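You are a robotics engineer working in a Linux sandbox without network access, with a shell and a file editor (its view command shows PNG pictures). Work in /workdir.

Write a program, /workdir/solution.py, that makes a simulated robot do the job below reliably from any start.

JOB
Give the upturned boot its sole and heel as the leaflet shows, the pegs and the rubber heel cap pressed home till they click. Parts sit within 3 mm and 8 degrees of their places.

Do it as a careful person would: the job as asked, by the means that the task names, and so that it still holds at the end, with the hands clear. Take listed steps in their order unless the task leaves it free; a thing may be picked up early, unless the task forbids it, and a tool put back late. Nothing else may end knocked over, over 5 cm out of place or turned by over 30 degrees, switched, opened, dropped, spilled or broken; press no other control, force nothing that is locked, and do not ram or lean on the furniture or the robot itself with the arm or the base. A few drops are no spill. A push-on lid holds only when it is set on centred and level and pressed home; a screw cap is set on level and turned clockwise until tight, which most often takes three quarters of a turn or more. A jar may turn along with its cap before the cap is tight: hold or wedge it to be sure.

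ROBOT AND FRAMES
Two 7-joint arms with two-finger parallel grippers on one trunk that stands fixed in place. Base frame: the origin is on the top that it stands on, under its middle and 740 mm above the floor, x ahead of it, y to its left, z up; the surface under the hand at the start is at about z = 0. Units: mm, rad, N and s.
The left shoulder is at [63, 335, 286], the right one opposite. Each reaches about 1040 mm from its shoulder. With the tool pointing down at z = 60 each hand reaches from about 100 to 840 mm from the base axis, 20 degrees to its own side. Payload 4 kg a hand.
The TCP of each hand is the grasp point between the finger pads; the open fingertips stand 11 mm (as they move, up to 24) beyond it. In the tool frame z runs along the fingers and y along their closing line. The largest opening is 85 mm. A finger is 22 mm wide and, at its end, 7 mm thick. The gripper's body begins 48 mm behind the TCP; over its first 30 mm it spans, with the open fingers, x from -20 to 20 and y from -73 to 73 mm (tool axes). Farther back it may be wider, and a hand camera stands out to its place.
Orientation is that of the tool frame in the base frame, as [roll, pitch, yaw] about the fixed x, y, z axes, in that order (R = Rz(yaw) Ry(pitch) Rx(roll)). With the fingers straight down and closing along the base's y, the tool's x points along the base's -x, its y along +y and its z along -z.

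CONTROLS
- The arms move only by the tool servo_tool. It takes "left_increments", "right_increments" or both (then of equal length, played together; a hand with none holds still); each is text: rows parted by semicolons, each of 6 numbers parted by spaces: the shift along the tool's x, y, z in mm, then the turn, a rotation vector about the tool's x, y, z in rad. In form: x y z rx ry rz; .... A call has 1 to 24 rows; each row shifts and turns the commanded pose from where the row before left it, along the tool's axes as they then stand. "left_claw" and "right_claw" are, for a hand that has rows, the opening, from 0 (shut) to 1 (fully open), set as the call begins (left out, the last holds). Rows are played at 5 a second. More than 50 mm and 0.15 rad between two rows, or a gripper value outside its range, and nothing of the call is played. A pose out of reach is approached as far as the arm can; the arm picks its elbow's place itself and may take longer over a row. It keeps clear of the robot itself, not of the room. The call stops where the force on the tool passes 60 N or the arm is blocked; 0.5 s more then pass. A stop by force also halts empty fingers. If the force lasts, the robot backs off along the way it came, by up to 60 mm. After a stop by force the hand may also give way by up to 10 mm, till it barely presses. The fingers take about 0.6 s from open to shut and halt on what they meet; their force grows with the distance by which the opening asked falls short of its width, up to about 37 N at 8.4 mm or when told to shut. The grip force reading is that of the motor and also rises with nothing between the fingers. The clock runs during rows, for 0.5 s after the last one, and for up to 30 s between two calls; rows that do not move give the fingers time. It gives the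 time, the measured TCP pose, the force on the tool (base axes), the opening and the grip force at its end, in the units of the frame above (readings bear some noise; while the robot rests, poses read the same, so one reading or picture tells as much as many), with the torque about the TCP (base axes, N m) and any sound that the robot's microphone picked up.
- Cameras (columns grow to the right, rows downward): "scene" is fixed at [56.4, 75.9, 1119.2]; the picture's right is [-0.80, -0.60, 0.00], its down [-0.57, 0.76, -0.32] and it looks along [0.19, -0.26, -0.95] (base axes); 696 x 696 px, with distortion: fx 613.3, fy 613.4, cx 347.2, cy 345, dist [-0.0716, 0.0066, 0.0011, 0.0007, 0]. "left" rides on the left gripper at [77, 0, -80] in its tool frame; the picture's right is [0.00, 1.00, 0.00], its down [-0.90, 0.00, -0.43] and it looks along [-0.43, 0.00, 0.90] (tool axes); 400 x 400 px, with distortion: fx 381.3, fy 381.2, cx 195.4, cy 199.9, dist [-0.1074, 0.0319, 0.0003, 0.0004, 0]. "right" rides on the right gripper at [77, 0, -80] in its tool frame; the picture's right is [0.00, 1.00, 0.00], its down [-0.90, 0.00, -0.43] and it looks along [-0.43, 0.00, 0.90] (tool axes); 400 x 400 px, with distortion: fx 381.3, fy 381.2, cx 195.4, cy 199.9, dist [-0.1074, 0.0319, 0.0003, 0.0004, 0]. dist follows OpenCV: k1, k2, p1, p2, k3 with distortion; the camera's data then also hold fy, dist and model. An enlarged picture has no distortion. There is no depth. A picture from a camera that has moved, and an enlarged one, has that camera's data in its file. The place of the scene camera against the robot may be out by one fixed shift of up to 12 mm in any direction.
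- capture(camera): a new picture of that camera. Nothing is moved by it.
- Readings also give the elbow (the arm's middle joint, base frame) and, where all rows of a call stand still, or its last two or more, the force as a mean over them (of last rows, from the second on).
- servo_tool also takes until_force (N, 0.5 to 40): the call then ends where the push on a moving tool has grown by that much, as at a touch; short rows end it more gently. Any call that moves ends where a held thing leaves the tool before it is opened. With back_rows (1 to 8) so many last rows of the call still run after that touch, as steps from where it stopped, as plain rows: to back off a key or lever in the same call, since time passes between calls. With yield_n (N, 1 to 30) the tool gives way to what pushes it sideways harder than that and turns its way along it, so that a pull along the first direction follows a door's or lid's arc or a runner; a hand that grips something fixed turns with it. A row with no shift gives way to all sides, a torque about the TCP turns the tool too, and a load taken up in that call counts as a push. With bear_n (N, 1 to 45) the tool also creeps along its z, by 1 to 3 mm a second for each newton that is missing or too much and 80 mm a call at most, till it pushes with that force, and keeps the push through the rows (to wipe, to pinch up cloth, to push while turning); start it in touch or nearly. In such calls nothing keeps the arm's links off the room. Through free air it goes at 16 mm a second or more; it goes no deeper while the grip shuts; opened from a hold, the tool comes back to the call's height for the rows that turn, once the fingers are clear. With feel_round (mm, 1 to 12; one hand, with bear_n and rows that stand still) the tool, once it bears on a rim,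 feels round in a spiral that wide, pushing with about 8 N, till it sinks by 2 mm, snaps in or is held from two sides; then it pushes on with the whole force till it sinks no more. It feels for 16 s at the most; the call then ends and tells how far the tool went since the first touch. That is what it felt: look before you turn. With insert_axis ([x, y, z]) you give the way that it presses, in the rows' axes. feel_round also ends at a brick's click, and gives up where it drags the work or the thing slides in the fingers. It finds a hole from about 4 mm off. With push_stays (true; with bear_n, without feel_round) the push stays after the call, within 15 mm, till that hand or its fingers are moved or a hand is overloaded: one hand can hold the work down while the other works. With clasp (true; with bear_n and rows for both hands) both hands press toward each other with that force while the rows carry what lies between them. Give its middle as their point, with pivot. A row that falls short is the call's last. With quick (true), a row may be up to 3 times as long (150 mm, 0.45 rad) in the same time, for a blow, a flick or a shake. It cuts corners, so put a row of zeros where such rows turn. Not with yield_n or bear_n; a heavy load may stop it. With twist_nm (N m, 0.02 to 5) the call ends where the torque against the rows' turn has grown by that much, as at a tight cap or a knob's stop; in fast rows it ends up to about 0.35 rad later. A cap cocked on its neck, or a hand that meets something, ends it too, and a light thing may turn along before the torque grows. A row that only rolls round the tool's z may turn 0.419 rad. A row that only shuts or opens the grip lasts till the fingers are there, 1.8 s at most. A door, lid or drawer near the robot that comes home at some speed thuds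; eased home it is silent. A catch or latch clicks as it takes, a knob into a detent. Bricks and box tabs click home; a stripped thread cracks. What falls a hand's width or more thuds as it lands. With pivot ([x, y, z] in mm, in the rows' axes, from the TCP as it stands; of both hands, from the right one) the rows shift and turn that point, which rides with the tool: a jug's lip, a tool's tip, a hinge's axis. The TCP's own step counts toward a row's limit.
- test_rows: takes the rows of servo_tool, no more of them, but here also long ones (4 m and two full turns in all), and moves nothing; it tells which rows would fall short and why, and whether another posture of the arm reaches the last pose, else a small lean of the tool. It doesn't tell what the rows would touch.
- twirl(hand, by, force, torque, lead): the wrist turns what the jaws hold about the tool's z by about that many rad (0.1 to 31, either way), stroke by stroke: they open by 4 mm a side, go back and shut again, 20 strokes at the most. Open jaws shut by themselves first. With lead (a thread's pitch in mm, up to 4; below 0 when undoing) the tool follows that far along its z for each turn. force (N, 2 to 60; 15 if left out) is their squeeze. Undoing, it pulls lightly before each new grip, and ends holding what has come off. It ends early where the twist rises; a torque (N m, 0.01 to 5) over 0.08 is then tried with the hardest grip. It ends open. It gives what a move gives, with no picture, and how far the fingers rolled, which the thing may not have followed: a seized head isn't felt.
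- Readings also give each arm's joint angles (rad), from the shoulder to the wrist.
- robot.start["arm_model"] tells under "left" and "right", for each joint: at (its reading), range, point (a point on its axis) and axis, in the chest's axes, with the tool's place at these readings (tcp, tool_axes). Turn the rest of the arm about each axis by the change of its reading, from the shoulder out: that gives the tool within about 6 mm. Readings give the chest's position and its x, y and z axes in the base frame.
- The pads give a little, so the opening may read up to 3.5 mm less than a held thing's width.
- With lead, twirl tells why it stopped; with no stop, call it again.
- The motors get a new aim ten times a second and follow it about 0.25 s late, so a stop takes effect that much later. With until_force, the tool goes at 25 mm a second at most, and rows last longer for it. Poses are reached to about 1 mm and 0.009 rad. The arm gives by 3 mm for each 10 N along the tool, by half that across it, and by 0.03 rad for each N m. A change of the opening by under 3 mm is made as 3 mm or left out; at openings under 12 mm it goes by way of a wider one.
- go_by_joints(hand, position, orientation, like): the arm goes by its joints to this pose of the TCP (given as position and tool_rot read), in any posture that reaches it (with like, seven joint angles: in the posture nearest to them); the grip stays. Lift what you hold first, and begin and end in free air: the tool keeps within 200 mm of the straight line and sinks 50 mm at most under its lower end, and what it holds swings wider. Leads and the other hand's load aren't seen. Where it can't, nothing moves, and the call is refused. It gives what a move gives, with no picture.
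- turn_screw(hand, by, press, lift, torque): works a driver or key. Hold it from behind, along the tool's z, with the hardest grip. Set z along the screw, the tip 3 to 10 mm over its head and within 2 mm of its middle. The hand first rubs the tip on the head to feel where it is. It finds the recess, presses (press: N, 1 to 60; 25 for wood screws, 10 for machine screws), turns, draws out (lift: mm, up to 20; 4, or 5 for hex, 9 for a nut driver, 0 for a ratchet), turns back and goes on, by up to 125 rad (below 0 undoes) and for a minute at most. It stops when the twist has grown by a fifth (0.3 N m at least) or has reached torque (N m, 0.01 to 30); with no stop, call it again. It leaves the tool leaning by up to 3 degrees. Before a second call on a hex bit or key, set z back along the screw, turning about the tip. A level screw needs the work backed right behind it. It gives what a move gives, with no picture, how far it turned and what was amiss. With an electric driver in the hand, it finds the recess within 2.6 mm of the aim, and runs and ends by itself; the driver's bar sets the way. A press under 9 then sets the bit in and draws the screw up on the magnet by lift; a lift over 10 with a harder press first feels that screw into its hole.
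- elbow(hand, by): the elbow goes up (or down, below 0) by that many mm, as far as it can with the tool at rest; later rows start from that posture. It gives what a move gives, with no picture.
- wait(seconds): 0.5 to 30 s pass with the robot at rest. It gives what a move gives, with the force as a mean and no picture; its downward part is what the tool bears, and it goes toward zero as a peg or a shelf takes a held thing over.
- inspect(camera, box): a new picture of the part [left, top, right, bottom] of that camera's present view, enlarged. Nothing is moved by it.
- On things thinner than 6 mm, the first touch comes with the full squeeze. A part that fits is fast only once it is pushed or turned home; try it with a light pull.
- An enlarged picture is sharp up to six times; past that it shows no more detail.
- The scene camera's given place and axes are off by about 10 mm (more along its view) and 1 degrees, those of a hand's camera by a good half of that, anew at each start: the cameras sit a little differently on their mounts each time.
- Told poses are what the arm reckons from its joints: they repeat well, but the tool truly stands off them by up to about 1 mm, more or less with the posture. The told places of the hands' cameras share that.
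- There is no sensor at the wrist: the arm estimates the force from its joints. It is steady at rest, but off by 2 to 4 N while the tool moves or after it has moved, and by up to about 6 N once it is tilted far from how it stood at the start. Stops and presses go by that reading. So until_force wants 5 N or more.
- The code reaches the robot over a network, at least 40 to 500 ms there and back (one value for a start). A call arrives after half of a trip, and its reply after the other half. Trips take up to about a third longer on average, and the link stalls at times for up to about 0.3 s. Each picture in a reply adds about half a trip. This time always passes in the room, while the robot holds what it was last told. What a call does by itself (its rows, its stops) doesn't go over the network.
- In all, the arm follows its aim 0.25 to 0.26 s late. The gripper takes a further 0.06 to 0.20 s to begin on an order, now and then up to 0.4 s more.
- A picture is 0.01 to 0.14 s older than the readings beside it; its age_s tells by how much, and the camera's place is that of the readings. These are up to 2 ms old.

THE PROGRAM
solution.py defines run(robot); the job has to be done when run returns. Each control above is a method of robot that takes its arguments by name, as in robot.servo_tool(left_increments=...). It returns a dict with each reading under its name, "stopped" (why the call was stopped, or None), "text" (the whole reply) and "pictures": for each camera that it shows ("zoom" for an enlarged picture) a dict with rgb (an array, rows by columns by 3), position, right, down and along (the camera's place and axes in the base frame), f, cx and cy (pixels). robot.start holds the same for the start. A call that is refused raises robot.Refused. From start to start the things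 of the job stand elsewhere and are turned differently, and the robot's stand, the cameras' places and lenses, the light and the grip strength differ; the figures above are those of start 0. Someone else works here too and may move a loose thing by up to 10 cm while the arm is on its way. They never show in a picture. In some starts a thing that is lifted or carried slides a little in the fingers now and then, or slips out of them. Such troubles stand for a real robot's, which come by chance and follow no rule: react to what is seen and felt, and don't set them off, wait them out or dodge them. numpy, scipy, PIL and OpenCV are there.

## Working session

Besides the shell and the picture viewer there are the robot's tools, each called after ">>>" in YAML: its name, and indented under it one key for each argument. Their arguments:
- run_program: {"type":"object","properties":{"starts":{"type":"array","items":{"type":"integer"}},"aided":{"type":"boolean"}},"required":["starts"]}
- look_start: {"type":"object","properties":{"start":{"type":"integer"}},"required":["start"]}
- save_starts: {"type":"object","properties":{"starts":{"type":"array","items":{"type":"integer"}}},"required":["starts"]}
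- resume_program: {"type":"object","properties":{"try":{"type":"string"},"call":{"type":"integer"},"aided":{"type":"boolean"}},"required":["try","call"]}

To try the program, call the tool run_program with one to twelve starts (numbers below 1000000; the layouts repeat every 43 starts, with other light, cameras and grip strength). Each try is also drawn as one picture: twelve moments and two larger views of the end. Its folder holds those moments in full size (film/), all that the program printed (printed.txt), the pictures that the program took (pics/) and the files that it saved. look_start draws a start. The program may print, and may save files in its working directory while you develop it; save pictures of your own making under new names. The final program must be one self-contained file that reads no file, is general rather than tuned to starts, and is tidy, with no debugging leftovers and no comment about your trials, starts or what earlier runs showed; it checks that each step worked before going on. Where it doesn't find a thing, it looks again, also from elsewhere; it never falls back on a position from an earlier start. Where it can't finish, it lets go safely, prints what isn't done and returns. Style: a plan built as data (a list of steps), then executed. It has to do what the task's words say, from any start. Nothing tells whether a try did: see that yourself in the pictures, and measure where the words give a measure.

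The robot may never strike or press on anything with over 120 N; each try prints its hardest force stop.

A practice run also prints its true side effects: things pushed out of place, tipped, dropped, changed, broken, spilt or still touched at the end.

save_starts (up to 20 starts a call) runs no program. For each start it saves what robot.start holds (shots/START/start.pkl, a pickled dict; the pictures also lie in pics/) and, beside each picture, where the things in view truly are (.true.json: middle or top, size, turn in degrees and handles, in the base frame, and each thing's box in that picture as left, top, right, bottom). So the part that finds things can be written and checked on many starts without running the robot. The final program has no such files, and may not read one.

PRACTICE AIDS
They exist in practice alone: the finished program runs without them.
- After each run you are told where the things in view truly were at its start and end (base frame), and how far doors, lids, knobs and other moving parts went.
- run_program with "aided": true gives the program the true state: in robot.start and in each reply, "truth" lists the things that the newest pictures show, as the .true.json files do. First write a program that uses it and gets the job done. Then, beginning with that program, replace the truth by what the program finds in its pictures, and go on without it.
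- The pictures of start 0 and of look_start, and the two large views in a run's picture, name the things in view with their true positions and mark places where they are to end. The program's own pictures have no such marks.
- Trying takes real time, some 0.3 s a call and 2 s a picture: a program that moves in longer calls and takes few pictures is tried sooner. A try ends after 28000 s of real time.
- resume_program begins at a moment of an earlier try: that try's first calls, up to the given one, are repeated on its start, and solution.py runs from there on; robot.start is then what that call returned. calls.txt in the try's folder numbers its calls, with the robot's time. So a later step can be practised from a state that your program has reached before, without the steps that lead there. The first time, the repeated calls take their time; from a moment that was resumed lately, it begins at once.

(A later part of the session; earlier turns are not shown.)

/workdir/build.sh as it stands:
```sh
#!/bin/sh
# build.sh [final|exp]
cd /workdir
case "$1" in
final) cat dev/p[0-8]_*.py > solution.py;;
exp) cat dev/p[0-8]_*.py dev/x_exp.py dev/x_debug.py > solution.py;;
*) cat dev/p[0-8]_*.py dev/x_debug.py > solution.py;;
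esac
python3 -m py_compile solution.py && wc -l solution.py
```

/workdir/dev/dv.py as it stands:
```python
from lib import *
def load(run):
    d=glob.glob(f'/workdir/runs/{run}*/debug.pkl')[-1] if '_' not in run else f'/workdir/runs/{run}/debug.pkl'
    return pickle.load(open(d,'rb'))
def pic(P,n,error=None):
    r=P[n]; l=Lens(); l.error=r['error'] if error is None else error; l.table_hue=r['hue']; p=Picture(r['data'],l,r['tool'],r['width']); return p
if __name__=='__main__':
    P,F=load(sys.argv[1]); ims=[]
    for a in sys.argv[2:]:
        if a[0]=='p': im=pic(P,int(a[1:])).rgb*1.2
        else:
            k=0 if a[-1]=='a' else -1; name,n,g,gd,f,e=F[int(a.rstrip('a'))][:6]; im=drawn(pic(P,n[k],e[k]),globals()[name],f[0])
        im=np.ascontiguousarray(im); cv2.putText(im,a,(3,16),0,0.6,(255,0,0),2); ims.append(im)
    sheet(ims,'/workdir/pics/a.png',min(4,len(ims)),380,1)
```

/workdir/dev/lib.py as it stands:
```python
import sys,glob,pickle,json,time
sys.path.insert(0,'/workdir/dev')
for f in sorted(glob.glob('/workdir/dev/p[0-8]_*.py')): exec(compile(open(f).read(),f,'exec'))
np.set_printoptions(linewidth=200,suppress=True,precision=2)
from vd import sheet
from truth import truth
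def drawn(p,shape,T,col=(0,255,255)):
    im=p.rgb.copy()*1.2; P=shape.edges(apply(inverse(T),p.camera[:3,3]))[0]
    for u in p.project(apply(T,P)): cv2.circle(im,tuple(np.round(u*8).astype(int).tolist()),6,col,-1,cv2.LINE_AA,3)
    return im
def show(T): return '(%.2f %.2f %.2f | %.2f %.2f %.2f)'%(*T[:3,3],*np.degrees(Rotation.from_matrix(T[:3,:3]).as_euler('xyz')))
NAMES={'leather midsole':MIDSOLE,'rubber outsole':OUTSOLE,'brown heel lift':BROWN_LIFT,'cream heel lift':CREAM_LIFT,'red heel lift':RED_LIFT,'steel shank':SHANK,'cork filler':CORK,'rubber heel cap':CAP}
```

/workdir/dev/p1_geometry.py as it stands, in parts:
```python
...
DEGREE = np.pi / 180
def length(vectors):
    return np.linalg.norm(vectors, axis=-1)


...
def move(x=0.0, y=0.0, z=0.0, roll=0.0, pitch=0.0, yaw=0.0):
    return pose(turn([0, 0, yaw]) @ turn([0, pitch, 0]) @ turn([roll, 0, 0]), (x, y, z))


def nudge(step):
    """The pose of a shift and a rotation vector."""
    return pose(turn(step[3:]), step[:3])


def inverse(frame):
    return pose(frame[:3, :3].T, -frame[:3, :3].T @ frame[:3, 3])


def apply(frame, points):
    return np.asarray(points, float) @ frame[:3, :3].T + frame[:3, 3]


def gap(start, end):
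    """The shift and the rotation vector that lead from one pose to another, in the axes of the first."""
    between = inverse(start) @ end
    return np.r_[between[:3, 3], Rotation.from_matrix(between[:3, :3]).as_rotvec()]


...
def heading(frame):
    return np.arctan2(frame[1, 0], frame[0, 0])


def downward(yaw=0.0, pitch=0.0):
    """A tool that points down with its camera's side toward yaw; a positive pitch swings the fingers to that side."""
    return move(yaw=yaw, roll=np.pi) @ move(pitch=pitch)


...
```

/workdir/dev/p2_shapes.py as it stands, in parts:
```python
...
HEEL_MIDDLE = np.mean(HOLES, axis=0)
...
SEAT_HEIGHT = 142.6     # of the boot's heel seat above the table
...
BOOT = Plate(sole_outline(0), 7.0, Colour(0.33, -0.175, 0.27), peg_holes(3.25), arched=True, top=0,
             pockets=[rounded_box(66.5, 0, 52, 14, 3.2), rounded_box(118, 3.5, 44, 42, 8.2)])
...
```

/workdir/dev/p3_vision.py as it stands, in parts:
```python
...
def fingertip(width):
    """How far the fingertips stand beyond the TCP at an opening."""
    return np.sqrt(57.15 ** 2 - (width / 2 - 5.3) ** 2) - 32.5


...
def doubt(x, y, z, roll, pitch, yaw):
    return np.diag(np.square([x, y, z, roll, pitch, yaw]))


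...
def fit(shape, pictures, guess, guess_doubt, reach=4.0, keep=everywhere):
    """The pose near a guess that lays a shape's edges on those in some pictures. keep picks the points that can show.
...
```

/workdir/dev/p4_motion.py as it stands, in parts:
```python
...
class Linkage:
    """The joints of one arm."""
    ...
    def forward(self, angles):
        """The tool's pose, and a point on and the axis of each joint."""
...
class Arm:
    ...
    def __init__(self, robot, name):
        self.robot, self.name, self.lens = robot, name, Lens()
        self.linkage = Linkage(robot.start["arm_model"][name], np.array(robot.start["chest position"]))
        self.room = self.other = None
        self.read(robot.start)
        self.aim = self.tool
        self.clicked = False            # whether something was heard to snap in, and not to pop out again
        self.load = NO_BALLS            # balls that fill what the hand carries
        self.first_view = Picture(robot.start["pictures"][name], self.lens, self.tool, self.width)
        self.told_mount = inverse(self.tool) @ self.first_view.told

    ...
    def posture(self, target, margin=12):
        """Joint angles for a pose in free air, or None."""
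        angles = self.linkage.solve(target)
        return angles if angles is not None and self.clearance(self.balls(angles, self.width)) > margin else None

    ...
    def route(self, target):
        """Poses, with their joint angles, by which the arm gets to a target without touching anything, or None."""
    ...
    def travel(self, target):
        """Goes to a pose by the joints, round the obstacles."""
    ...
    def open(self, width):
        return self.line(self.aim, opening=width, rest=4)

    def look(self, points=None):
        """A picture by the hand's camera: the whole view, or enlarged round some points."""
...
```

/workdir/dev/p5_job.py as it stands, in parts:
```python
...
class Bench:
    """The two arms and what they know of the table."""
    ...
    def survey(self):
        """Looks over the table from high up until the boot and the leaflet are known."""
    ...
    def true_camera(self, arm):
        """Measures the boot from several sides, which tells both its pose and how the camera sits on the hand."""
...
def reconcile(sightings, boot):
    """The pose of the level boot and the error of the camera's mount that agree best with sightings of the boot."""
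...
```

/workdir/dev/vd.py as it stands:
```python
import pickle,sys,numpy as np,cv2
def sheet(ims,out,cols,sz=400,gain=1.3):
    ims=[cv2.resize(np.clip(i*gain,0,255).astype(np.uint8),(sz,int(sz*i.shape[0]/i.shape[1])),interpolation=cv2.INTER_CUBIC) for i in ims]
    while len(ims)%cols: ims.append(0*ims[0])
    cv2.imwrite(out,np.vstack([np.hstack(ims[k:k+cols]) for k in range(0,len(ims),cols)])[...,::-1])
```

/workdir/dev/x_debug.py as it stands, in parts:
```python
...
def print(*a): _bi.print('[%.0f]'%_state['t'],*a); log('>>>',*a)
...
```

>>> run_program:
  starts: [13,17,4,10,12,21]

```text
start 13: the program ran to its end; ended at 217 s after 79 calls; force stops 0; side effects: none; picture: runs/021_start13/film.png
truly, at the start (base frame, mm): leather midsole middle [143.0, 114.0, 7.0], turned 12.0 degrees; rubber outsole middle [370.0, 113.0, 14.0], turned 51.0 degrees; brown heel lift middle [411.0, -382.0, 19.0], turned -86.0 degrees; cream heel lift middle [399.0, -213.0, 19.0], turned -86.0 degrees; red heel lift middle [405.0, -298.0, 19.0], turned -86.0 degrees; steel shank middle [300.0, -220.0, 19.0], turned -86.0 degrees; cork filler middle [306.0, -305.0, 19.0], turned -86.0 degrees; beech peg middle [76.0, -158.0, 21.0], turned -74.0 degrees; beech peg middle [86.0, -197.0, 21.0], turned -74.0 degrees; beech peg middle [97.0, -235.0, 21.0], turned -74.0 degrees; rubber heel cap middle [311.0, -390.0, 21.0], turned -86.0 degrees; leaflet middle [591.0, 88.0, 133.0], turned -90.0 degrees; heel board middle [351.0, -302.0, 9.0], turned -86.0 degrees; spindle middle [346.0, -856.0, 24.0], turned -90.0 degrees
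truly, at the end (base frame, mm): leather midsole middle [143.0, 114.0, 7.0], turned 12.0 degrees; rubber outsole middle [371.0, 113.0, 14.0], turned 53.0 degrees; brown heel lift middle [411.0, -382.0, 19.0], turned -86.0 degrees; cream heel lift middle [399.0, -213.0, 19.0], turned -86.0 degrees; steel shank middle [300.0, -220.0, 19.0], turned -86.0 degrees; beech peg middle [76.0, -158.0, 21.0], turned -74.0 degrees; beech peg middle [86.0, -197.0, 21.0], turned -74.0 degrees; beech peg middle [97.0, -235.0, 21.0], turned -74.0 degrees; rubber heel cap middle [311.0, -390.0, 21.0], turned -86.0 degrees; sole board middle [327.0, 267.0, 14.0], turned -90.0 degrees; leaflet middle [591.0, 88.0, 133.0], turned -90.0 degrees; heel board middle [351.0, -302.0, 9.0], turned -86.0 degrees; peg block middle [86.0, -197.0, 8.0], turned -74.0 degrees
left ['x55 y0 p0: 27.5/55.7 e-0', 'x112 y180 p0: 32.0/64.8 e-0', 'x82 y180 p-10: 30.3/62.1 e-0']
right ['x55 y0 p0: 27.5/55.7 e-0', 'x112 y180 p0: 32.0/64.8 e0', 'x82 y180 p-10: 30.3/62.1 e-0']
[217] pictures 24 real 102

start 17: the program ran to its end; ended at 240 s after 83 calls; force stops 0; side effects: none; picture: runs/021_start17/film.png
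truly, at the start (base frame, mm): leather midsole middle [174.0, 90.0, 5.0], turned -56.0 degrees; rubber outsole middle [292.0, 308.0, 12.0], turned 52.0 degrees; brown heel lift middle [465.0, -338.0, 19.0], turned -93.0 degrees; cream heel lift middle [473.0, -169.0, 19.0], turned -93.0 degrees; red heel lift middle [469.0, -254.0, 19.0], turned -93.0 degrees; steel shank middle [373.0, -165.0, 19.0], turned -93.0 degrees; cork filler middle [369.0, -250.0, 19.0], turned -93.0 degrees; beech peg middle [240.0, -117.0, 21.0], turned -87.0 degrees; beech peg middle [242.0, -157.0, 21.0], turned -87.0 degrees; beech peg middle [244.0, -197.0, 21.0], turned -87.0 degrees; rubber heel cap middle [365.0, -335.0, 21.0], turned -93.0 degrees; leaflet middle [641.0, 67.0, 133.0], turned -90.0 degrees; spindle middle [396.0, -806.0, 24.0], turned -90.0 degrees
truly, at the end (base frame, mm): leather midsole middle [174.0, 90.0, 5.0], turned -56.0 degrees; rubber outsole middle [290.0, 310.0, 12.0], turned 51.0 degrees; brown heel lift middle [465.0, -338.0, 19.0], turned -93.0 degrees; cream heel lift middle [473.0, -169.0, 19.0], turned -93.0 degrees; red heel lift middle [469.0, -254.0, 19.0], turned -93.0 degrees; steel shank middle [373.0, -165.0, 19.0], turned -93.0 degrees; cork filler middle [369.0, -250.0, 19.0], turned -93.0 degrees; beech peg middle [244.0, -197.0, 21.0], turned -87.0 degrees; rubber heel cap middle [365.0, -335.0, 21.0], turned -93.0 degrees; sole board middle [411.0, 305.0, 14.0], turned -85.0 degrees; leaflet middle [641.0, 67.0, 133.0], turned -90.0 degrees
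left ['x112 y180 p-10: 64.4/64.8 e0']
right ['x55 y180 p9: 55.7/55.7 e-0', 'x55 y0 p9: 55.7/55.7 e0', 'x112 y180 p0: 64.4/64.8 e0', 'x18 y180 p0: 51.6/52.1 e-1', 'x82 y180 p9: 61.5/62.1 e-1']
[240] pictures 24 real 107

start 4: the program ran to its end; ended at 247 s after 83 calls; force stops 0; side effects: none; picture: runs/021_start4/film.png
truly, at the start (base frame, mm): leather midsole middle [236.0, 293.0, 8.0], turned 1.0 degrees; rubber outsole middle [409.0, 46.0, 13.0], turned -3.0 degrees; brown heel lift middle [449.0, -350.0, 19.0], turned -91.0 degrees; cream heel lift middle [452.0, -181.0, 19.0], turned -91.0 degrees; red heel lift middle [451.0, -266.0, 19.0], turned -91.0 degrees; steel shank middle [353.0, -180.0, 19.0], turned -91.0 degrees; cork filler middle [351.0, -265.0, 19.0], turned -91.0 degrees; beech peg middle [156.0, -71.0, 21.0], turned -113.0 degrees; beech peg middle [140.0, -108.0, 21.0], turned -113.0 degrees; beech peg middle [124.0, -145.0, 21.0], turned -113.0 degrees; rubber heel cap middle [349.0, -349.0, 21.0], turned -91.0 degrees; leaflet middle [648.0, 66.0, 133.0], turned -90.0 degrees; heel board middle [396.0, -265.0, 9.0], turned -91.0 degrees
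truly, at the end (base frame, mm): leather midsole middle [236.0, 293.0, 8.0], turned 1.0 degrees; rubber outsole middle [408.0, 48.0, 13.0], turned -2.0 degrees; cream heel lift middle [452.0, -181.0, 19.0], turned -91.0 degrees; steel shank middle [353.0, -180.0, 19.0], turned -91.0 degrees; cork filler middle [351.0, -265.0, 19.0], turned -91.0 degrees; beech peg middle [156.0, -71.0, 21.0], turned -113.0 degrees; beech peg middle [140.0, -108.0, 21.0], turned -113.0 degrees; beech peg middle [124.0, -145.0, 21.0], turned -113.0 degrees; leaflet middle [648.0, 66.0, 133.0], turned -90.0 degrees; sole board middle [365.0, 288.0, 14.0], turned -88.0 degrees; peg block middle [140.0, -108.0, 8.0], turned -113.0 degrees; heel board middle [396.0, -265.0, 9.0], turned -91.0 degrees
left ['x55 y0 p-10: 28.1/55.7 e0', 'x112 y180 p-10: 32.9/64.8 e0', 'x82 y0 p9: 0.0/62.1 e34']
right ['x55 y0 p-10: 28.3/55.7 e-1', 'x112 y180 p-10: 32.9/64.8 e0', 'x82 y0 p9: 0.0/62.1 e45']
[247] pictures 24 real 107

start 10: the program ran to its end; ended at 253 s after 84 calls; force stops 0; side effects: none; picture: runs/021_start10/film.png
truly, at the start (base frame, mm): leather midsole middle [298.0, 253.0, 5.0], turned -6.0 degrees; rubber outsole middle [216.0, 486.0, 15.0], turned -94.0 degrees; brown heel lift middle [429.0, -189.0, 19.0], turned -84.0 degrees; cream heel lift middle [411.0, -21.0, 19.0], turned -84.0 degrees; red heel lift middle [420.0, -106.0, 19.0], turned -84.0 degrees; steel shank middle [312.0, -33.0, 19.0], turned -84.0 degrees; cork filler middle [321.0, -117.0, 19.0], turned -84.0 degrees; beech peg middle [141.0, 20.0, 21.0], turned -112.0 degrees; beech peg middle [126.0, -17.0, 21.0], turned -112.0 degrees; beech peg middle [111.0, -54.0,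 21.0], turned -112.0 degrees; rubber heel cap middle [330.0, -201.0, 21.0], turned -84.0 degrees; leaflet middle [589.0, 158.0, 133.0], turned -90.0 degrees; heel board middle [366.0, -112.0, 9.0], turned -84.0 degrees; peg block middle [126.0, -17.0, 8.0], turned -112.0 degrees
truly, at the end (base frame, mm): leather midsole middle [298.0, 253.0, 5.0], turned -6.0 degrees; rubber outsole middle [215.0, 488.0, 15.0], turned -95.0 degrees; brown heel lift middle [429.0, -189.0, 19.0], turned -84.0 degrees; cream heel lift middle [411.0, -21.0, 19.0], turned -84.0 degrees; red heel lift middle [420.0, -106.0, 19.0], turned -84.0 degrees; cork filler middle [321.0, -117.0, 19.0], turned -84.0 degrees; beech peg middle [141.0, 20.0, 21.0], turned -112.0 degrees; beech peg middle [126.0, -17.0, 21.0], turned -112.0 degrees; beech peg middle [111.0, -54.0, 21.0], turned -112.0 degrees; rubber heel cap middle [330.0, -201.0, 21.0], turned -84.0 degrees; sole board middle [250.0, 405.0, 14.0], turned -95.0 degrees
left ['x55 y180 p9: 55.6/55.7 e0', 'x55 y0 p9: 55.6/55.7 e0', 'x112 y180 p20: 64.3/64.8 e0', 'x18 y180 p0: 51.6/52.1 e-0', 'x82 y180 p9: 61.9/62.1 e-1']
right ['x112 y180 p-20: 64.8/64.8 e-0']
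[253] pictures 24 real 109

start 12: the program ran to its end; ended at 241 s after 82 calls; force stops 0; side effects: none; picture: runs/021_start12/film.png
truly, at the start (base frame, mm): leather midsole middle [259.0, 388.0, 15.0], turned -167.0 degrees; rubber outsole middle [236.0, 231.0, 24.0], turned 121.0 degrees; brown heel lift middle [459.0, -329.0, 19.0], turned -88.0 degrees; cream heel lift middle [454.0, -159.0, 19.0], turned -88.0 degrees; red heel lift middle [457.0, -245.0, 19.0], turned -88.0 degrees; steel shank middle [355.0, -163.0, 19.0], turned -88.0 degrees; cork filler middle [357.0, -248.0, 19.0], turned -88.0 degrees; rubber heel cap middle [359.0, -333.0, 21.0], turned -88.0 degrees; leaflet middle [633.0, 100.0, 133.0], turned -89.0 degrees; heel board middle [402.0, -247.0, 9.0], turned -88.0 degrees
truly, at the end (base frame, mm): leather midsole middle [258.0, 387.0, 15.0], turned -167.0 degrees; rubber outsole middle [235.0, 229.0, 23.0], turned 121.0 degrees; brown heel lift middle [459.0, -329.0, 19.0], turned -88.0 degrees; cream heel lift middle [454.0, -159.0, 19.0], turned -88.0 degrees; red heel lift middle [457.0, -245.0, 19.0], turned -88.0 degrees; steel shank middle [355.0, -163.0, 19.0], turned -88.0 degrees; cork filler middle [357.0, -248.0, 19.0], turned -88.0 degrees; rubber heel cap middle [359.0, -333.0, 21.0], turned -88.0 degrees; sole board middle [287.0, 309.0, 14.0], turned -81.0 degrees; peg block middle [150.0, -79.0, 8.0], turned -122.0 degrees; leaflet middle [633.0, 100.0, 133.0], turned -89.0 degrees
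left ['x112 y0 p20: 64.8/64.8 e0', 'x82 y0 p9: 61.7/62.1 e-0']
right ['x55 y0 p0: 55.5/55.7 e-1', 'x112 y180 p0: 64.8/64.8 e-0', 'x18 y0 p-10: 51.5/52.1 e-0', 'x82 y180 p-10: 62.0/62.1 e-0']
[241] pictures 24 real 103

start 21: the program ran to its end; ended at 217 s after 75 calls; force stops 0; side effects: none; picture: runs/021_start21/film.png
truly, at the start (base frame, mm): leather midsole middle [301.0, 523.0, 18.0], turned 101.0 degrees; rubber outsole middle [230.0, 310.0, 6.0], turned 169.0 degrees; brown heel lift middle [460.0, -173.0, 19.0], turned -94.0 degrees; cream heel lift middle [471.0, -4.0, 19.0], turned -94.0 degrees; red heel lift middle [465.0, -89.0, 19.0], turned -94.0 degrees; steel shank middle [372.0, 1.0, 19.0], turned -94.0 degrees; cork filler middle [366.0, -83.0, 19.0], turned -94.0 degrees; rubber heel cap middle [360.0, -168.0, 21.0], turned -94.0 degrees; leaflet middle [632.0, 176.0, 133.0], turned -91.0 degrees; heel board middle [411.0, -86.0, 9.0], turned -94.0 degrees
truly, at the end (base frame, mm): leather midsole middle [303.0, 514.0, 18.0], turned 102.0 degrees; rubber outsole middle [227.0, 306.0, 6.0], turned 168.0 degrees; brown heel lift middle [460.0, -173.0, 19.0], turned -94.0 degrees; cream heel lift middle [471.0, -4.0, 19.0], turned -94.0 degrees; red heel lift middle [465.0, -89.0, 19.0], turned -94.0 degrees; rubber heel cap middle [360.0, -168.0, 21.0], turned -94.0 degrees; sole board middle [338.0, 425.0, 14.0], turned -107.0 degrees; peg block middle [146.0, -28.0, 8.0], turned -54.0 degrees; leaflet middle [632.0, 176.0, 133.0], turned -91.0 degrees; heel board middle [411.0, -86.0, 9.0], turned -94.0 degrees
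left ['the left arm has no free way']
right ['x55 y180 p9: 0.0/55.7 e4', 'x55 y0 p9: 0.0/55.7 e4', 'x112 y180 p0: 0.0/64.8 e3', 'x18 y180 p-10: 0.0/52.1 e4', 'x82 y180 p9: 0.0/62.1 e3']
[216] pictures 23 real 96
```

```bash
cd /workdir && grep -n "OUTSOLE" runs/021_start21/log.txt | cut -c1-200; tail -42 runs/021_start21/log.txt | head -14 | cut -c1-200; python3 dev/dv.py 021_start21 p17 p18 p19 p20; ls runs/021_start21
```

```text
32:   fit13 OUTSOLE p[17] (306.81 294.96 -1.40 | -0.83 1.86 168.74) sup 0.95 moved [ 3.39  0.23 -8.58 -0.84  1.86  0.75]
37:   fit14 OUTSOLE p[17, 18] (308.15 295.56 0.58 | -0.05 2.12 168.74) sup 0.84 moved [-1.21 -1.02  1.58  0.78  0.26  0.  ]
44:   fit15 OUTSOLE p[17, 19] (308.81 297.06 -0.98 | 1.07 2.48 168.66) sup 0.22 moved [-1.44 -2.93 -0.51  1.9   0.61 -0.08]
51:   fit16 OUTSOLE p[17, 20] (309.72 294.71 0.49 | 0.31 2.37 168.68) sup 0.13 moved [-2.86 -0.65  1.1   1.14  0.51 -0.05]
58:   fit17 OUTSOLE p[17, 21] (306.07 296.25 -4.87 | 0.14 1.62 168.69) sup 0.35 moved [ 1.04 -1.33 -3.1   0.97 -0.25 -0.05]
65:   fit18 OUTSOLE p[17, 22] (308.50 294.83 0.59 | 0.31 2.36 168.68) sup 0.16 moved [-1.65 -0.52  1.24  1.14  0.5  -0.05]
   fit12 BOOT p[16] (317.71 226.58 143.18 | 0.22 -0.11 -90.13) sup 1.00 moved [ 0.05  0.08 -0.02  0.22 -0.11 -0.  ]
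  r travel t110 #33 [ 250.8 -139.1  330. ] err [-0.31 -0.14  0.2   0.21 -0.   -0.03] w85.1 F[ 1. -3.  1.]   
  l travel t114 #34 [277.5 299.5 199.2] err [0.02 0.38 0.12 0.09 0.   0.13] w85.1 F[3. 1. 2.]   
   fit13 OUTSOLE p[17] (306.81 294.96 -1.40 | -0.83 1.86 168.74) sup 0.95 moved [ 3.39  0.23 -8.58 -0.84  1.86  0.75]
  l travel t114 #35 [245.7 306.4  64.3] err [ -10.47   -1.01 -138.3    -0.12   17.93    3.97] w85.1 F[3. 1. 2.]   
  l travel t120 #36 [328.6 598.7 660. ] err [ 0.67 -0.14 -0.35  0.04  0.16  0.06] w85.1 F[4. 4. 1.]   
  r travel t128 #38 [262.  304.1  66.3] err [-0.04  0.43 -0.5   0.14 -0.18 -0.23] w85.1 F[-0. -1. -0.]   
  r line t130 #39 [262.  304.1  66.3] err [-0.04  0.43 -0.5   0.14 -0.18 -0.23] w68.4 F[-0. -1. -0.] {'opening': 67.7}  
   fit14 OUTSOLE p[17, 18] (308.15 295.56 0.58 | -0.05 2.12 168.74) sup 0.84 moved [-1.21 -1.02  1.58  0.78  0.26  0.  ]
  r line t133 #41 [257.  307.   21.3] err [ 0.35 -1.53 -4.05  0.52  0.26 -0.25] w68.8 F[-1. -1.  4.] {'until_force': 8.0}  
  r line t135 #42 [257.  307.   21.3] err [ -1.28  -4.77 -11.4    1.02   0.42  -0.37] w0.0 F[ 0.  0. 12.] {'opening': 0.0}  
  r line t138 #43 [257.  307.   21.3] err [ -1.37  -4.85 -11.18   0.91   0.43  -0.37] w68.0 F[-0.  0. -1.] {'opening': 67.7}  
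  r line t139 #44 [262.9 305.8  65.9] err [ 0.53 -0.25 -0.34  0.02 -0.09 -0.14] w68.0 F[-1. -2. -0.]   
  r travel t152 #46 [262.  304.1  66.3] err [-0.18  0.08  0.39  0.06 -0.23 -0.03] w68.0 F[-0.  0. -1.]   
calls.txt
debug.pkl
film
film.png
log.txt
pics
printed.txt
rooms.pkl
solution.py
```

View /workdir/pics/a.png

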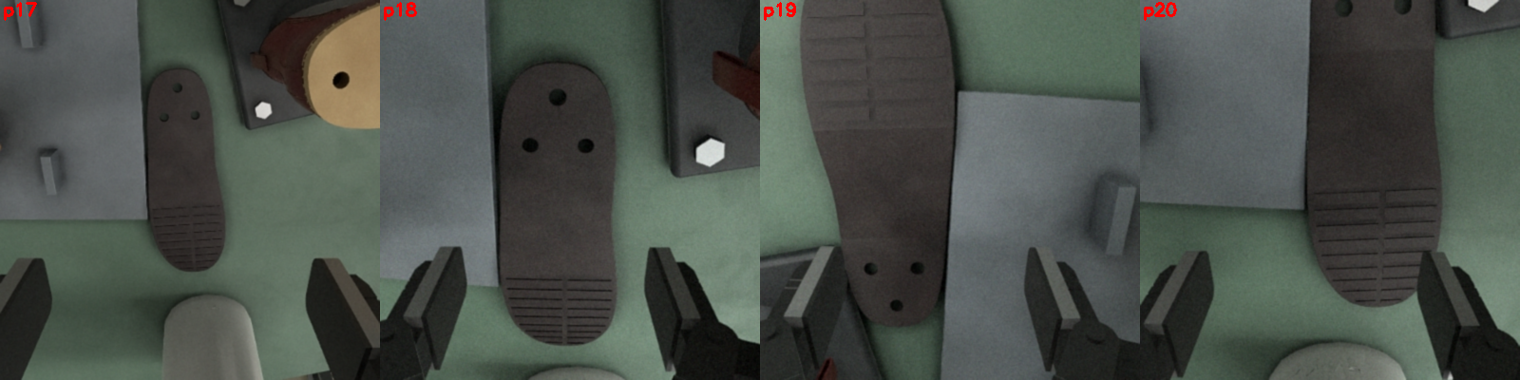

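```bash
cd /workdir
cat > dev/x_exp.py <<'EOF'


def run(robot):
    import pickle
    bench=Bench(robot); bench.survey(); data=[]
    rng=np.random.default_rng(1)
    for arm in bench.arms.values():
        bench.true_camera(arm); boot=bench.room.boot; n=0
        for yaw in np.arange(0,360,45):
            for pitch,h in ((0,35),(25,35),(-25,45),(45,80),(10,120)):
                x=rng.choice([15,55])
                tool=boot@move(x,0,h)@downward(yaw*DEGREE,pitch*DEGREE)@move(z=-fingertip(85))
                if arm.posture(tool,5) is None or arm.route(tool) is None: continue
                arm.travel(tool); p=arm.look()
                f=fit(BOOT,[p],boot,doubt(3,3,3,0.02,0.02,0.02),3)
                data.append(dict(arm=arm.name,angles=arm.angles,tool=arm.tool,told=p.told,error=arm.lens.error,fit=tuple(f),boot=boot,key=(yaw,pitch,h,x),n=p.n)); n+=1
        _bi.print(arm.name,n)
    pickle.dump(data,open('views.pkl','wb'))
EOF
./build.sh exp
```

```text
1434 solution.py
```

>>> run_program:
  starts: [17,4,12]

```text
start 17: the program ran to its end; ended at 348 s after 158 calls; force stops 0; side effects: none; picture: runs/022_start17/film.png
truly, at the start (base frame, mm): leather midsole middle [174.0, 90.0, 5.0], turned -56.0 degrees; rubber outsole middle [292.0, 308.0, 12.0], turned 52.0 degrees; brown heel lift middle [465.0, -338.0, 19.0], turned -93.0 degrees; cream heel lift middle [473.0, -169.0, 19.0], turned -93.0 degrees; red heel lift middle [469.0, -254.0, 19.0], turned -93.0 degrees; steel shank middle [373.0, -165.0, 19.0], turned -93.0 degrees; cork filler middle [369.0, -250.0, 19.0], turned -93.0 degrees; beech peg middle [240.0, -117.0, 21.0], turned -87.0 degrees; beech peg middle [242.0, -157.0, 21.0], turned -87.0 degrees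; beech peg middle [244.0, -197.0, 21.0], turned -87.0 degrees; rubber heel cap middle [365.0, -335.0, 21.0], turned -93.0 degrees; leaflet middle [641.0, 67.0, 133.0], turned -90.0 degrees; spindle middle [396.0, -806.0, 24.0], turned -90.0 degrees
truly, at the end (base frame, mm): leather midsole middle [174.0, 90.0, 5.0], turned -56.0 degrees; rubber outsole middle [292.0, 308.0, 12.0], turned 52.0 degrees; brown heel lift middle [465.0, -338.0, 19.0], turned -93.0 degrees; cream heel lift middle [473.0, -169.0, 19.0], turned -93.0 degrees; red heel lift middle [469.0, -254.0, 19.0], turned -93.0 degrees; steel shank middle [373.0, -165.0, 19.0], turned -93.0 degrees; cork filler middle [369.0, -250.0, 19.0], turned -93.0 degrees; rubber heel cap middle [365.0, -335.0, 21.0], turned -93.0 degrees; sole board middle [411.0, 305.0, 14.0], turned -85.0 degrees; peg block middle [242.0, -157.0, 8.0], turned -87.0 degrees; leaflet middle [641.0, 67.0, 133.0], turned -90.0 degrees; heel board middle [414.0, -252.0, 9.0], turned -93.0 degrees
left 38
[348] ol); p=arm.look()
    ~~~~~~~~~~^^^^^^
  File "solution.py", line 1411, in g
    try: return f(self,target,*a,**k)
                ~^^^^^^^^^^^^^^^^^^^^
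  File "solution.py", line 734, in travel
    reply = self.call("go_by_joints", hand=self.name, position=frame[:3, 3].tolist(), orientation=orientation,
                      like=angles.tolist())
  File "solution.py", line 1406, in _c
    r=_call(self,control,**a); self._last=(control,a,r); _state['t']=r['t']; _state['calls']+=1; return r
  File "solution.py", line 721, in call
    raise Trouble(f"the {self.name} arm refused a move: {refusal}") from None
<run_path>.Trouble: the right arm refused a move: it found no way there; nothing moved

[348] pictures 73 real 168

start 4: the program ran to its end; ended at 449 s after 201 calls; force stops 0; side effects: none; picture: runs/022_start4/film.png
truly, at the start (base frame, mm): leather midsole middle [236.0, 293.0, 8.0], turned 1.0 degrees; rubber outsole middle [409.0, 46.0, 13.0], turned -3.0 degrees; brown heel lift middle [449.0, -350.0, 19.0], turned -91.0 degrees; cream heel lift middle [452.0, -181.0, 19.0], turned -91.0 degrees; red heel lift middle [451.0, -266.0, 19.0], turned -91.0 degrees; steel shank middle [353.0, -180.0, 19.0], turned -91.0 degrees; cork filler middle [351.0, -265.0, 19.0], turned -91.0 degrees; beech peg middle [156.0, -71.0, 21.0], turned -113.0 degrees; beech peg middle [140.0, -108.0, 21.0], turned -113.0 degrees; beech peg middle [124.0, -145.0, 21.0], turned -113.0 degrees; rubber heel cap middle [349.0, -349.0, 21.0], turned -91.0 degrees; leaflet middle [648.0, 66.0, 133.0], turned -90.0 degrees; heel board middle [396.0, -265.0, 9.0], turned -91.0 degrees
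truly, at the end (base frame, mm): leather midsole middle [236.0, 293.0, 8.0], turned 1.0 degrees; rubber outsole middle [409.0, 46.0, 13.0], turned -3.0 degrees; steel shank middle [353.0, -180.0, 19.0], turned -91.0 degrees; cork filler middle [351.0, -265.0, 19.0], turned -91.0 degrees; beech peg middle [156.0, -71.0, 21.0], turned -113.0 degrees; beech peg middle [140.0, -108.0, 21.0], turned -113.0 degrees; beech peg middle [124.0, -145.0, 21.0], turned -113.0 degrees; sole board middle [365.0, 288.0, 14.0], turned -88.0 degrees; leaflet middle [648.0, 66.0, 133.0], turned -90.0 degrees; peg block middle [140.0, -108.0, 8.0], turned -113.0 degrees
left 38
right 38
[449] pictures 93 real 223

start 12: the program ran to its end; ended at 441 s after 203 calls; force stops 0; side effects: none; picture: runs/022_start12/film.png
truly, at the start (base frame, mm): leather midsole middle [259.0, 388.0, 15.0], turned -167.0 degrees; rubber outsole middle [236.0, 231.0, 24.0], turned 121.0 degrees; brown heel lift middle [459.0, -329.0, 19.0], turned -88.0 degrees; cream heel lift middle [454.0, -159.0, 19.0], turned -88.0 degrees; red heel lift middle [457.0, -245.0, 19.0], turned -88.0 degrees; steel shank middle [355.0, -163.0, 19.0], turned -88.0 degrees; cork filler middle [357.0, -248.0, 19.0], turned -88.0 degrees; rubber heel cap middle [359.0, -333.0, 21.0], turned -88.0 degrees; leaflet middle [633.0, 100.0, 133.0], turned -89.0 degrees; heel board middle [402.0, -247.0, 9.0], turned -88.0 degrees
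truly, at the end (base frame, mm): leather midsole middle [259.0, 388.0, 15.0], turned -167.0 degrees; rubber outsole middle [236.0, 231.0, 24.0], turned 121.0 degrees; brown heel lift middle [459.0, -329.0, 19.0], turned -88.0 degrees; cream heel lift middle [454.0, -159.0, 19.0], turned -88.0 degrees; red heel lift middle [457.0, -245.0, 19.0], turned -88.0 degrees; steel shank middle [355.0, -163.0, 19.0], turned -88.0 degrees; cork filler middle [357.0, -248.0, 19.0], turned -88.0 degrees; rubber heel cap middle [359.0, -333.0, 21.0], turned -88.0 degrees; sole board middle [288.0, 310.0, 14.0], turned -81.0 degrees; leaflet middle [633.0, 100.0, 133.0], turned -89.0 degrees; peg block middle [150.0, -79.0, 8.0], turned -122.0 degrees
left 38
right 38
[441] pictures 93 real 223
```

```bash
cd /workdir && cat > dev/kin1.py <<'EOF'
from lib import *
about=move(*BOOT.middle)
for run in ('022_start4','022_start12'):
    D=pickle.load(open(f'/workdir/runs/{run}/views.pkl','rb')); _,start=pickle.load(open(f'/workdir/runs/{run}/rooms.pkl','rb'))
    for name in ('left','right'):
        L=Linkage(start['arm_model'][name],np.array(start['chest position']))
        d=[x for x in D if x['arm']==name and x['fit'][2]>0.8]
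        heel=np.r_[HEEL_MIDDLE,0]
        raw=np.array([apply(inverse(x['boot'])@x['fit'][0],heel)-heel for x in d])
        if run=='022_start4' and name=='left':
            for x,r in zip(d,raw): print(x['key'],r,np.sqrt(np.diag(x['fit'][1]))[:3])
        def solve(nj,sub=None):
            def pred(v,x):
                boot=move(*v[:3],yaw=v[3]); err=nudge(v[4:10]); dq=np.zeros(7); dq[:nj]=v[10:]
                corr=L.forward(x['angles']+dq)[0]@inverse(L.forward(x['angles'])[0])
                seen=inverse(x['told']@x['error'])@x['fit'][0]
                return corr@x['told']@err@seen,boot
            def res(v):
                out=[]
                for x in (sub or d):
                    a,b=pred(v,x); out.append(np.linalg.solve(np.linalg.cholesky(x['fit'][1]+doubt(.1,.1,.1,.001,.001,.001)),gap(a@about,b@about)))
                return np.concatenate(out+[v[4:10]/np.repeat([6,.01],3),v[10:]/0.002,[(v[2]-SEAT_HEIGHT)/.7]])
            b=d[0]['boot']; v=least_squares(res,np.r_[b[:3,3],heading(b),np.zeros(6+nj)],x_scale=[1,1,1,.01,1,1,1,.01,.01,.01]+[.002]*nj).x
            r=np.array([apply(inverse(pred(v,x)[1])@pred(v,x)[0],heel)-heel for x in d]); return v,r
        print(run,name,len(d),'raw rms',np.sqrt((raw**2).mean(0)),'max',np.abs(raw).max(0))
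        for nj in (0,7):
            v,r=solve(nj); print('  nj',nj,'rms',r.std(0),'max',np.abs(r).max(0),v[10:]*1000)
EOF
cd dev && python3 kin1.py
```

```text
(np.int64(0), 0, 35, np.int64(15)) [-0.24  0.34 -0.31] [0.17 0.07 0.28]
(np.int64(0), 25, 35, np.int64(55)) [-0.14  0.14  0.07] [0.09 0.06 0.13]
(np.int64(0), -25, 45, np.int64(55)) [-0.2   0.15 -0.05] [0.19 0.06 0.15]
(np.int64(0), 45, 80, np.int64(55)) [-0.06 -0.19  0.31] [0.13 0.07 0.32]
(np.int64(0), 10, 120, np.int64(15)) [-0.04  0.39 -0.16] [0.12 0.08 0.49]
(np.int64(45), 0, 35, np.int64(15)) [-0.35  0.12  0.19] [0.1  0.14 0.33]
(np.int64(45), 25, 35, np.int64(55)) [-0.19  0.17 -0.03] [0.1  0.06 0.12]
(np.int64(45), -25, 45, np.int64(55)) [-0.14  0.12  0.18] [0.2  0.22 0.3 ]
(np.int64(45), 10, 120, np.int64(15)) [-0.12  0.18 -0.2 ] [0.14 0.08 0.34]
(np.int64(90), 0, 35, np.int64(55)) [-0.02 -0.06  0.04] [0.11 0.18 0.28]
(np.int64(90), 25, 35, np.int64(15)) [-0.38  0.13 -0.04] [0.12 0.15 0.74]
(np.int64(90), -25, 45, np.int64(15)) [ 0.02 -0.14 -0.03] [0.09 0.55 0.53]
(np.int64(90), 45, 80, np.int64(55)) [-0.11 -0.22 -0.17] [0.13 0.08 0.36]
(np.int64(90), 10, 120, np.int64(15)) [-0.29  0.36  0.08] [0.15 0.14 0.48]
(np.int64(135), 0, 35, np.int64(15)) [ 0.09 -0.04 -0.  ] [0.16 0.14 0.25]
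(np.int64(135), 25, 35, np.int64(55)) [-0.09 -0.12 -0.2 ] [0.12 0.09 0.31]
(np.int64(135), -25, 45, np.int64(55)) [-0.2   0.04  0.14] [0.13 0.15 0.18]
(np.int64(135), 45, 80, np.int64(15)) [-0.07 -0.08 -1.1 ] [0.15 0.17 1.06]
(np.int64(135), 10, 120, np.int64(15)) [-0.51  0.41  0.71] [0.18 0.11 0.44]
(np.int64(180), 0, 35, np.int64(55)) [-0.11  0.07 -0.16] [0.09 0.06 0.17]
(np.int64(180), 25, 35, np.int64(55)) [-0.13 -0.09 -0.4 ] [0.11 0.08 0.47]
(np.int64(180), -25, 45, np.int64(55)) [-0.09  0.09 -0.38] [0.16 0.06 0.15]
(np.int64(180), 45, 80, np.int64(55)) [-0.19 -0.03 -0.59] [0.18 0.1  0.67]
(np.int64(180), 10, 120, np.int64(55)) [-0.   -0.28  0.02] [0.13 0.08 0.33]
(np.int64(225), 0, 35, np.int64(15)) [-0.05 -0.04 -0.37] [0.19 0.13 0.25]
(np.int64(225), 25, 35, np.int64(15)) [-0.04  0.19 -0.28] [0.12 0.16 0.76]
(np.int64(225), 45, 80, np.int64(15)) [-0.22 -0.08 -0.67] [0.15 0.2  1.05]
(np.int64(225), 10, 120, np.int64(15)) [-0.22  0.41 -0.21] [0.18 0.1  0.43]
(np.int64(270), 0, 35, np.int64(15)) [ 0.06  0.18 -0.2 ] [0.1  0.41 0.68]
(np.int64(270), 25, 35, np.int64(15)) [-0.09  0.23  0.23] [0.11 0.16 0.7 ]
(np.int64(270), 45, 80, np.int64(15)) [-0.1   0.16 -0.55] [0.13 0.1  0.63]
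(np.int64(270), 10, 120, np.int64(15)) [-0.01  0.41 -0.36] [0.16 0.15 0.47]
(np.int64(315), 0, 35, np.int64(15)) [-0.05  0.22  0.07] [0.17 0.22 0.54]
(np.int64(315), 25, 35, np.int64(55)) [0.09 0.26 0.21] [0.09 0.05 0.18]
(np.int64(315), -25, 45, np.int64(15)) [0.21 0.04 0.07] [0.24 0.37 0.49]
(np.int64(315), 45, 80, np.int64(55)) [-0.14  0.19  0.05] [0.12 0.07 0.27]
(np.int64(315), 10, 120, np.int64(15)) [-0.    0.28 -0.26] [0.14 0.09 0.37]
022_start4 left 37 raw rms [0.18 0.21 0.34] max [0.51 0.41 1.1 ]
  nj 0 rms [0.13 0.16 0.31] max [0.35 0.36 1.04] []
  nj 7 rms [0.13 0.14 0.28] max [0.4  0.34 0.78] [ 0.    0.57  2.36 -0.28  0.06  0.5   0.03]
022_start4 right 38 raw rms [0.3  0.61 0.44] max [0.68 1.19 1.16]
  nj 0 rms [0.2  0.16 0.35] max [0.53 0.33 1.07] []
  nj 7 rms [0.19 0.15 0.36] max [0.5  0.32 1.16] [-0.   -0.18  0.87  0.22 -0.13  0.27 -0.12]
022_start12 left 38 raw rms [0.23 0.35 0.36] max [0.45 0.73 1.13]
  nj 0 rms [0.14 0.15 0.32] max [0.36 0.38 0.95] []
  nj 7 rms [0.14 0.15 0.32] max [0.35 0.37 0.91] [-0.    0.18  0.2   0.19 -0.01 -0.04  0.78]
022_start12 right 38 raw rms [0.26 0.29 0.25] max [0.61 0.8  0.54]
  nj 0 rms [0.19 0.15 0.25] max [0.53 0.47 0.54] []
  nj 7 rms [0.17 0.13 0.26] max [0.54 0.41 0.59] [ 0.   -0.61  0.56  1.1   0.2  -0.51 -0.19]
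```

```bash
cd /workdir && cat > dev/kin2.py <<'EOF'
from lib import *
import lib
about=move(*BOOT.middle); heel=np.r_[HEEL_MIDDLE,0]
SETS={'A':[(0,10,120),(180,10,120),(0,0,35),(90,0,35),(180,0,35),(270,25,35),(0,45,80),(180,25,35)],
'B':[(0,10,120),(0,45,80),(45,25,35),(90,0,35),(135,25,35),(180,0,35),(225,0,35),(315,25,35)],
'C':[(0,10,120),(0,45,80),(0,0,35),(45,25,35),(90,0,35),(135,25,35),(180,0,35),(225,25,35),(270,0,35),(315,25,35)],
'D':[(0,10,120),(0,45,80),(0,0,35),(90,25,35),(180,0,35),(270,25,35)]}
for run in ('022_start4','022_start12'):
    D=pickle.load(open(f'/workdir/runs/{run}/views.pkl','rb'))
    for name in ('left','right'):
        d=[x for x in D if x['arm']==name and x['fit'][2]>0.75]; s=''
        for k,S in SETS.items():
          for vd in (0.3,0.12):
            sub=[x for x in d if x['key'][:3] in S]
            sg=[(x['told'],inverse(x['told']@x['error'])@x['fit'][0],x['fit'][1]+doubt(vd,vd,vd,.002,.002,.002)) for x in sub]
            boot,err=reconcile(sg,d[0]['boot'])
            r=np.array([apply(inverse(boot)@x['told']@err@inverse(x['told']@x['error'])@x['fit'][0],heel)-heel for x in d if x['key'][2]<50])
            s+=' %s%d/%.1f: %.2f %.2f|'%(k,len(sub),vd,np.sqrt((r[:,:2]**2).sum(1).mean()),length(r[:,:2]).max())
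        print(run,name,s)
EOF
cd dev && python3 kin2.py; cd ..; grep -n "SHANK" runs/017_start5/log.txt runs/017_start17/log.txt | cut -c1-150
```

```text
022_start4 left  A8/0.3: 0.20 0.37| A8/0.1: 0.22 0.40| B8/0.3: 0.21 0.47| B8/0.1: 0.23 0.54| C10/0.3: 0.19 0.42| C10/0.1: 0.21 0.47| D6/0.3: 0.22 0.49| D6/0.1: 0.23 0.54|
022_start4 right  A7/0.3: 0.30 0.58| A7/0.1: 0.30 0.51| B7/0.3: 0.31 0.70| B7/0.1: 0.33 0.72| C9/0.3: 0.30 0.67| C9/0.1: 0.33 0.75| D5/0.3: 0.30 0.58| D5/0.1: 0.29 0.59|
022_start12 left  A8/0.3: 0.19 0.43| A8/0.1: 0.19 0.44| B8/0.3: 0.20 0.41| B8/0.1: 0.21 0.45| C10/0.3: 0.18 0.40| C10/0.1: 0.18 0.37| D6/0.3: 0.25 0.54| D6/0.1: 0.23 0.48|
022_start12 right  A7/0.3: 0.27 0.77| A7/0.1: 0.30 0.89| B7/0.3: 0.24 0.60| B7/0.1: 0.25 0.70| C9/0.3: 0.25 0.66| C9/0.1: 0.25 0.71| D5/0.3: 0.30 0.85| D5/0.1: 0.36 1.03|
runs/017_start5/log.txt:96:   fit32 SHANK p[32] (382.82 -346.08 16.24 | -0.01 -0.01 90.86) sup 1.00 moved [ 0.05 -0.13 -0.76 -0.01 -0.01  0.86]
runs/017_start5/log.txt:100:   fit33 SHANK p[32, 33] (382.87 -346.08 16.23 | -0.27 -0.11 90.95) sup 1.00 moved [-0.   -0.05 -0.01 -0.26 -0.1   0.09]
runs/017_start5/log.txt:105:   fit34 SHANK p[34] (382.81 -345.96 66.65 | -0.94 -0.26 90.88) sup 1.00 moved [ 0.32  0.2   0.11 -0.62 -0.15 -0.07]
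runs/017_start5/log.txt:112:   fit35 SHANK p[37] (323.32 -355.00 1.67 | -0.00 0.01 94.91) sup 1.00 moved [ -0.59   0.69 -15.33  -0.     0.01  -1.09]
runs/017_start5/log.txt:116:   fit36 SHANK p[37, 38] (323.27 -354.89 1.95 | -0.22 -0.15 94.93) sup 1.00 moved [ 0.11  0.04  0.27 -0.22 -0.16  0.02]
runs/017_start5/log.txt:122:   fit37 SHANK p[39] (323.22 -354.92 1.27 | -0.01 0.00 94.78) sup 1.00 moved [ 0.27 -0.13 -0.41 -0.01  0.   -1.22]
runs/017_start5/log.txt:126:   fit38 SHANK p[39, 40] (323.42 -354.91 2.33 | -0.17 -0.06 94.89) sup 1.00 moved [-0.01 -0.2   1.07 -0.16 -0.06  0.11]
runs/017_start5/log.txt:132:   fit39 SHANK p[41] (323.29 -354.57 1.03 | -0.01 -0.02 94.79) sup 1.00 moved [ 0.51 -0.32 -0.24 -0.01 -0.02 -1.21]
runs/017_start5/log.txt:136:   fit40 SHANK p[41, 42] (323.37 -354.64 1.62 | -0.55 0.31 94.97) sup 1.00 moved [-0.07 -0.06  0.6  -0.53  0.33  0.18]
runs/017_start5/log.txt:142:   fit41 SHANK p[43] (323.13 -354.92 1.85 | -0.01 0.00 94.97) sup 1.00 moved [-0.16 -0.02  0.82 -0.01  0.   -1.03]
runs/017_start5/log.txt:146:   fit42 SHANK p[43, 44] (323.25 -355.14 2.47 | 0.07 -0.13 94.92) sup 1.00 moved [-0.23 -0.1   0.63  0.08 -0.14 -0.06]
runs/017_start5/log.txt:152:   fit43 SHANK p[45] (323.36 -355.19 1.80 | 0.01 -0.03 94.79) sup 1.00 moved [-0.11 -0.42 -0.05  0.   -0.03 -1.21]
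runs/017_start5/log.txt:156:   fit44 SHANK p[45, 46] (323.37 -354.98 2.31 | -0.12 -0.02 94.90) sup 1.00 moved [ 0.21 -0.02  0.51 -0.12  0.    0.11]
runs/017_start5/log.txt:162:   fit45 SHANK p[47] (323.30 -355.06 1.10 | -0.00 -0.01 94.95) sup 1.00 moved [ 0.31 -0.17 -0.69 -0.   -0.01 -1.05]
runs/017_start5/log.txt:166:   fit46 SHANK p[47, 48] (323.26 -355.04 2.17 | -0.20 -0.13 94.97) sup 1.00 moved [ 0.03  0.05  1.06 -0.2  -0.12  0.02]
runs/017_start5/log.txt:172:   fit47 SHANK p[49] (323.03 -354.26 0.93 | -0.02 -0.01 94.88) sup 1.00 moved [ 0.21  0.05 -0.17 -0.02 -0.01 -1.12]
runs/017_start5/log.txt:176:   fit48 SHANK p[49, 50] (323.11 -354.51 1.41 | -0.35 0.10 94.94) sup 1.00 moved [-0.25 -0.05  0.48 -0.33  0.12  0.06]
runs/017_start17/log.txt:151:   fit47 SHANK p[44] (372.86 -164.75 15.62 | -0.01 -0.00 87.03) sup 1.00 moved [ 0.5  -0.5  -1.38 -0.01 -0.   -2.97]
runs/017_start17/log.txt:155:   fit48 SHANK p[44, 45] (372.85 -164.76 15.92 | -0.12 0.19 87.09) sup 1.00 moved [-0.    0.01  0.3  -0.11  0.2   0.06]
runs/017_start17/log.txt:160:   fit49 SHANK p[46] (372.32 -164.51 66.08 | 0.37 1.24 87.26) sup 0.93 moved [0.05 0.36 0.15 0.61 1.04 0.17]
runs/017_start17/log.txt:162:   fit50 SHANK p[47] (315.81 58.91 169.22 | 0.71 9.94 89.49) sup 1.00 moved [-0.37  0.44 -0.04  0.56  0.05 -0.22]
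runs/017_start17/log.txt:167:   fit51 SHANK p[48] (316.68 58.94 140.52 | -0.23 9.40 88.80) sup 1.00 moved [-0.21 -0.11 -0.95 -0.06 -0.37 -1.01]
```

```bash
cd /workdir && python3 dev/dv.py 017_start5 p32 p33 p37 p38 && cp pics/a.png pics/b.png && python3 dev/dv.py 017_start17 p44 p45 p47 p48 && python3 - <<'EOF'
import cv2,numpy as np
cv2.imwrite('/workdir/pics/a.png',np.vstack([cv2.imread('/workdir/pics/b.png'),cv2.imread('/workdir/pics/a.png')]))
EOF
```

```text
(no output)
```

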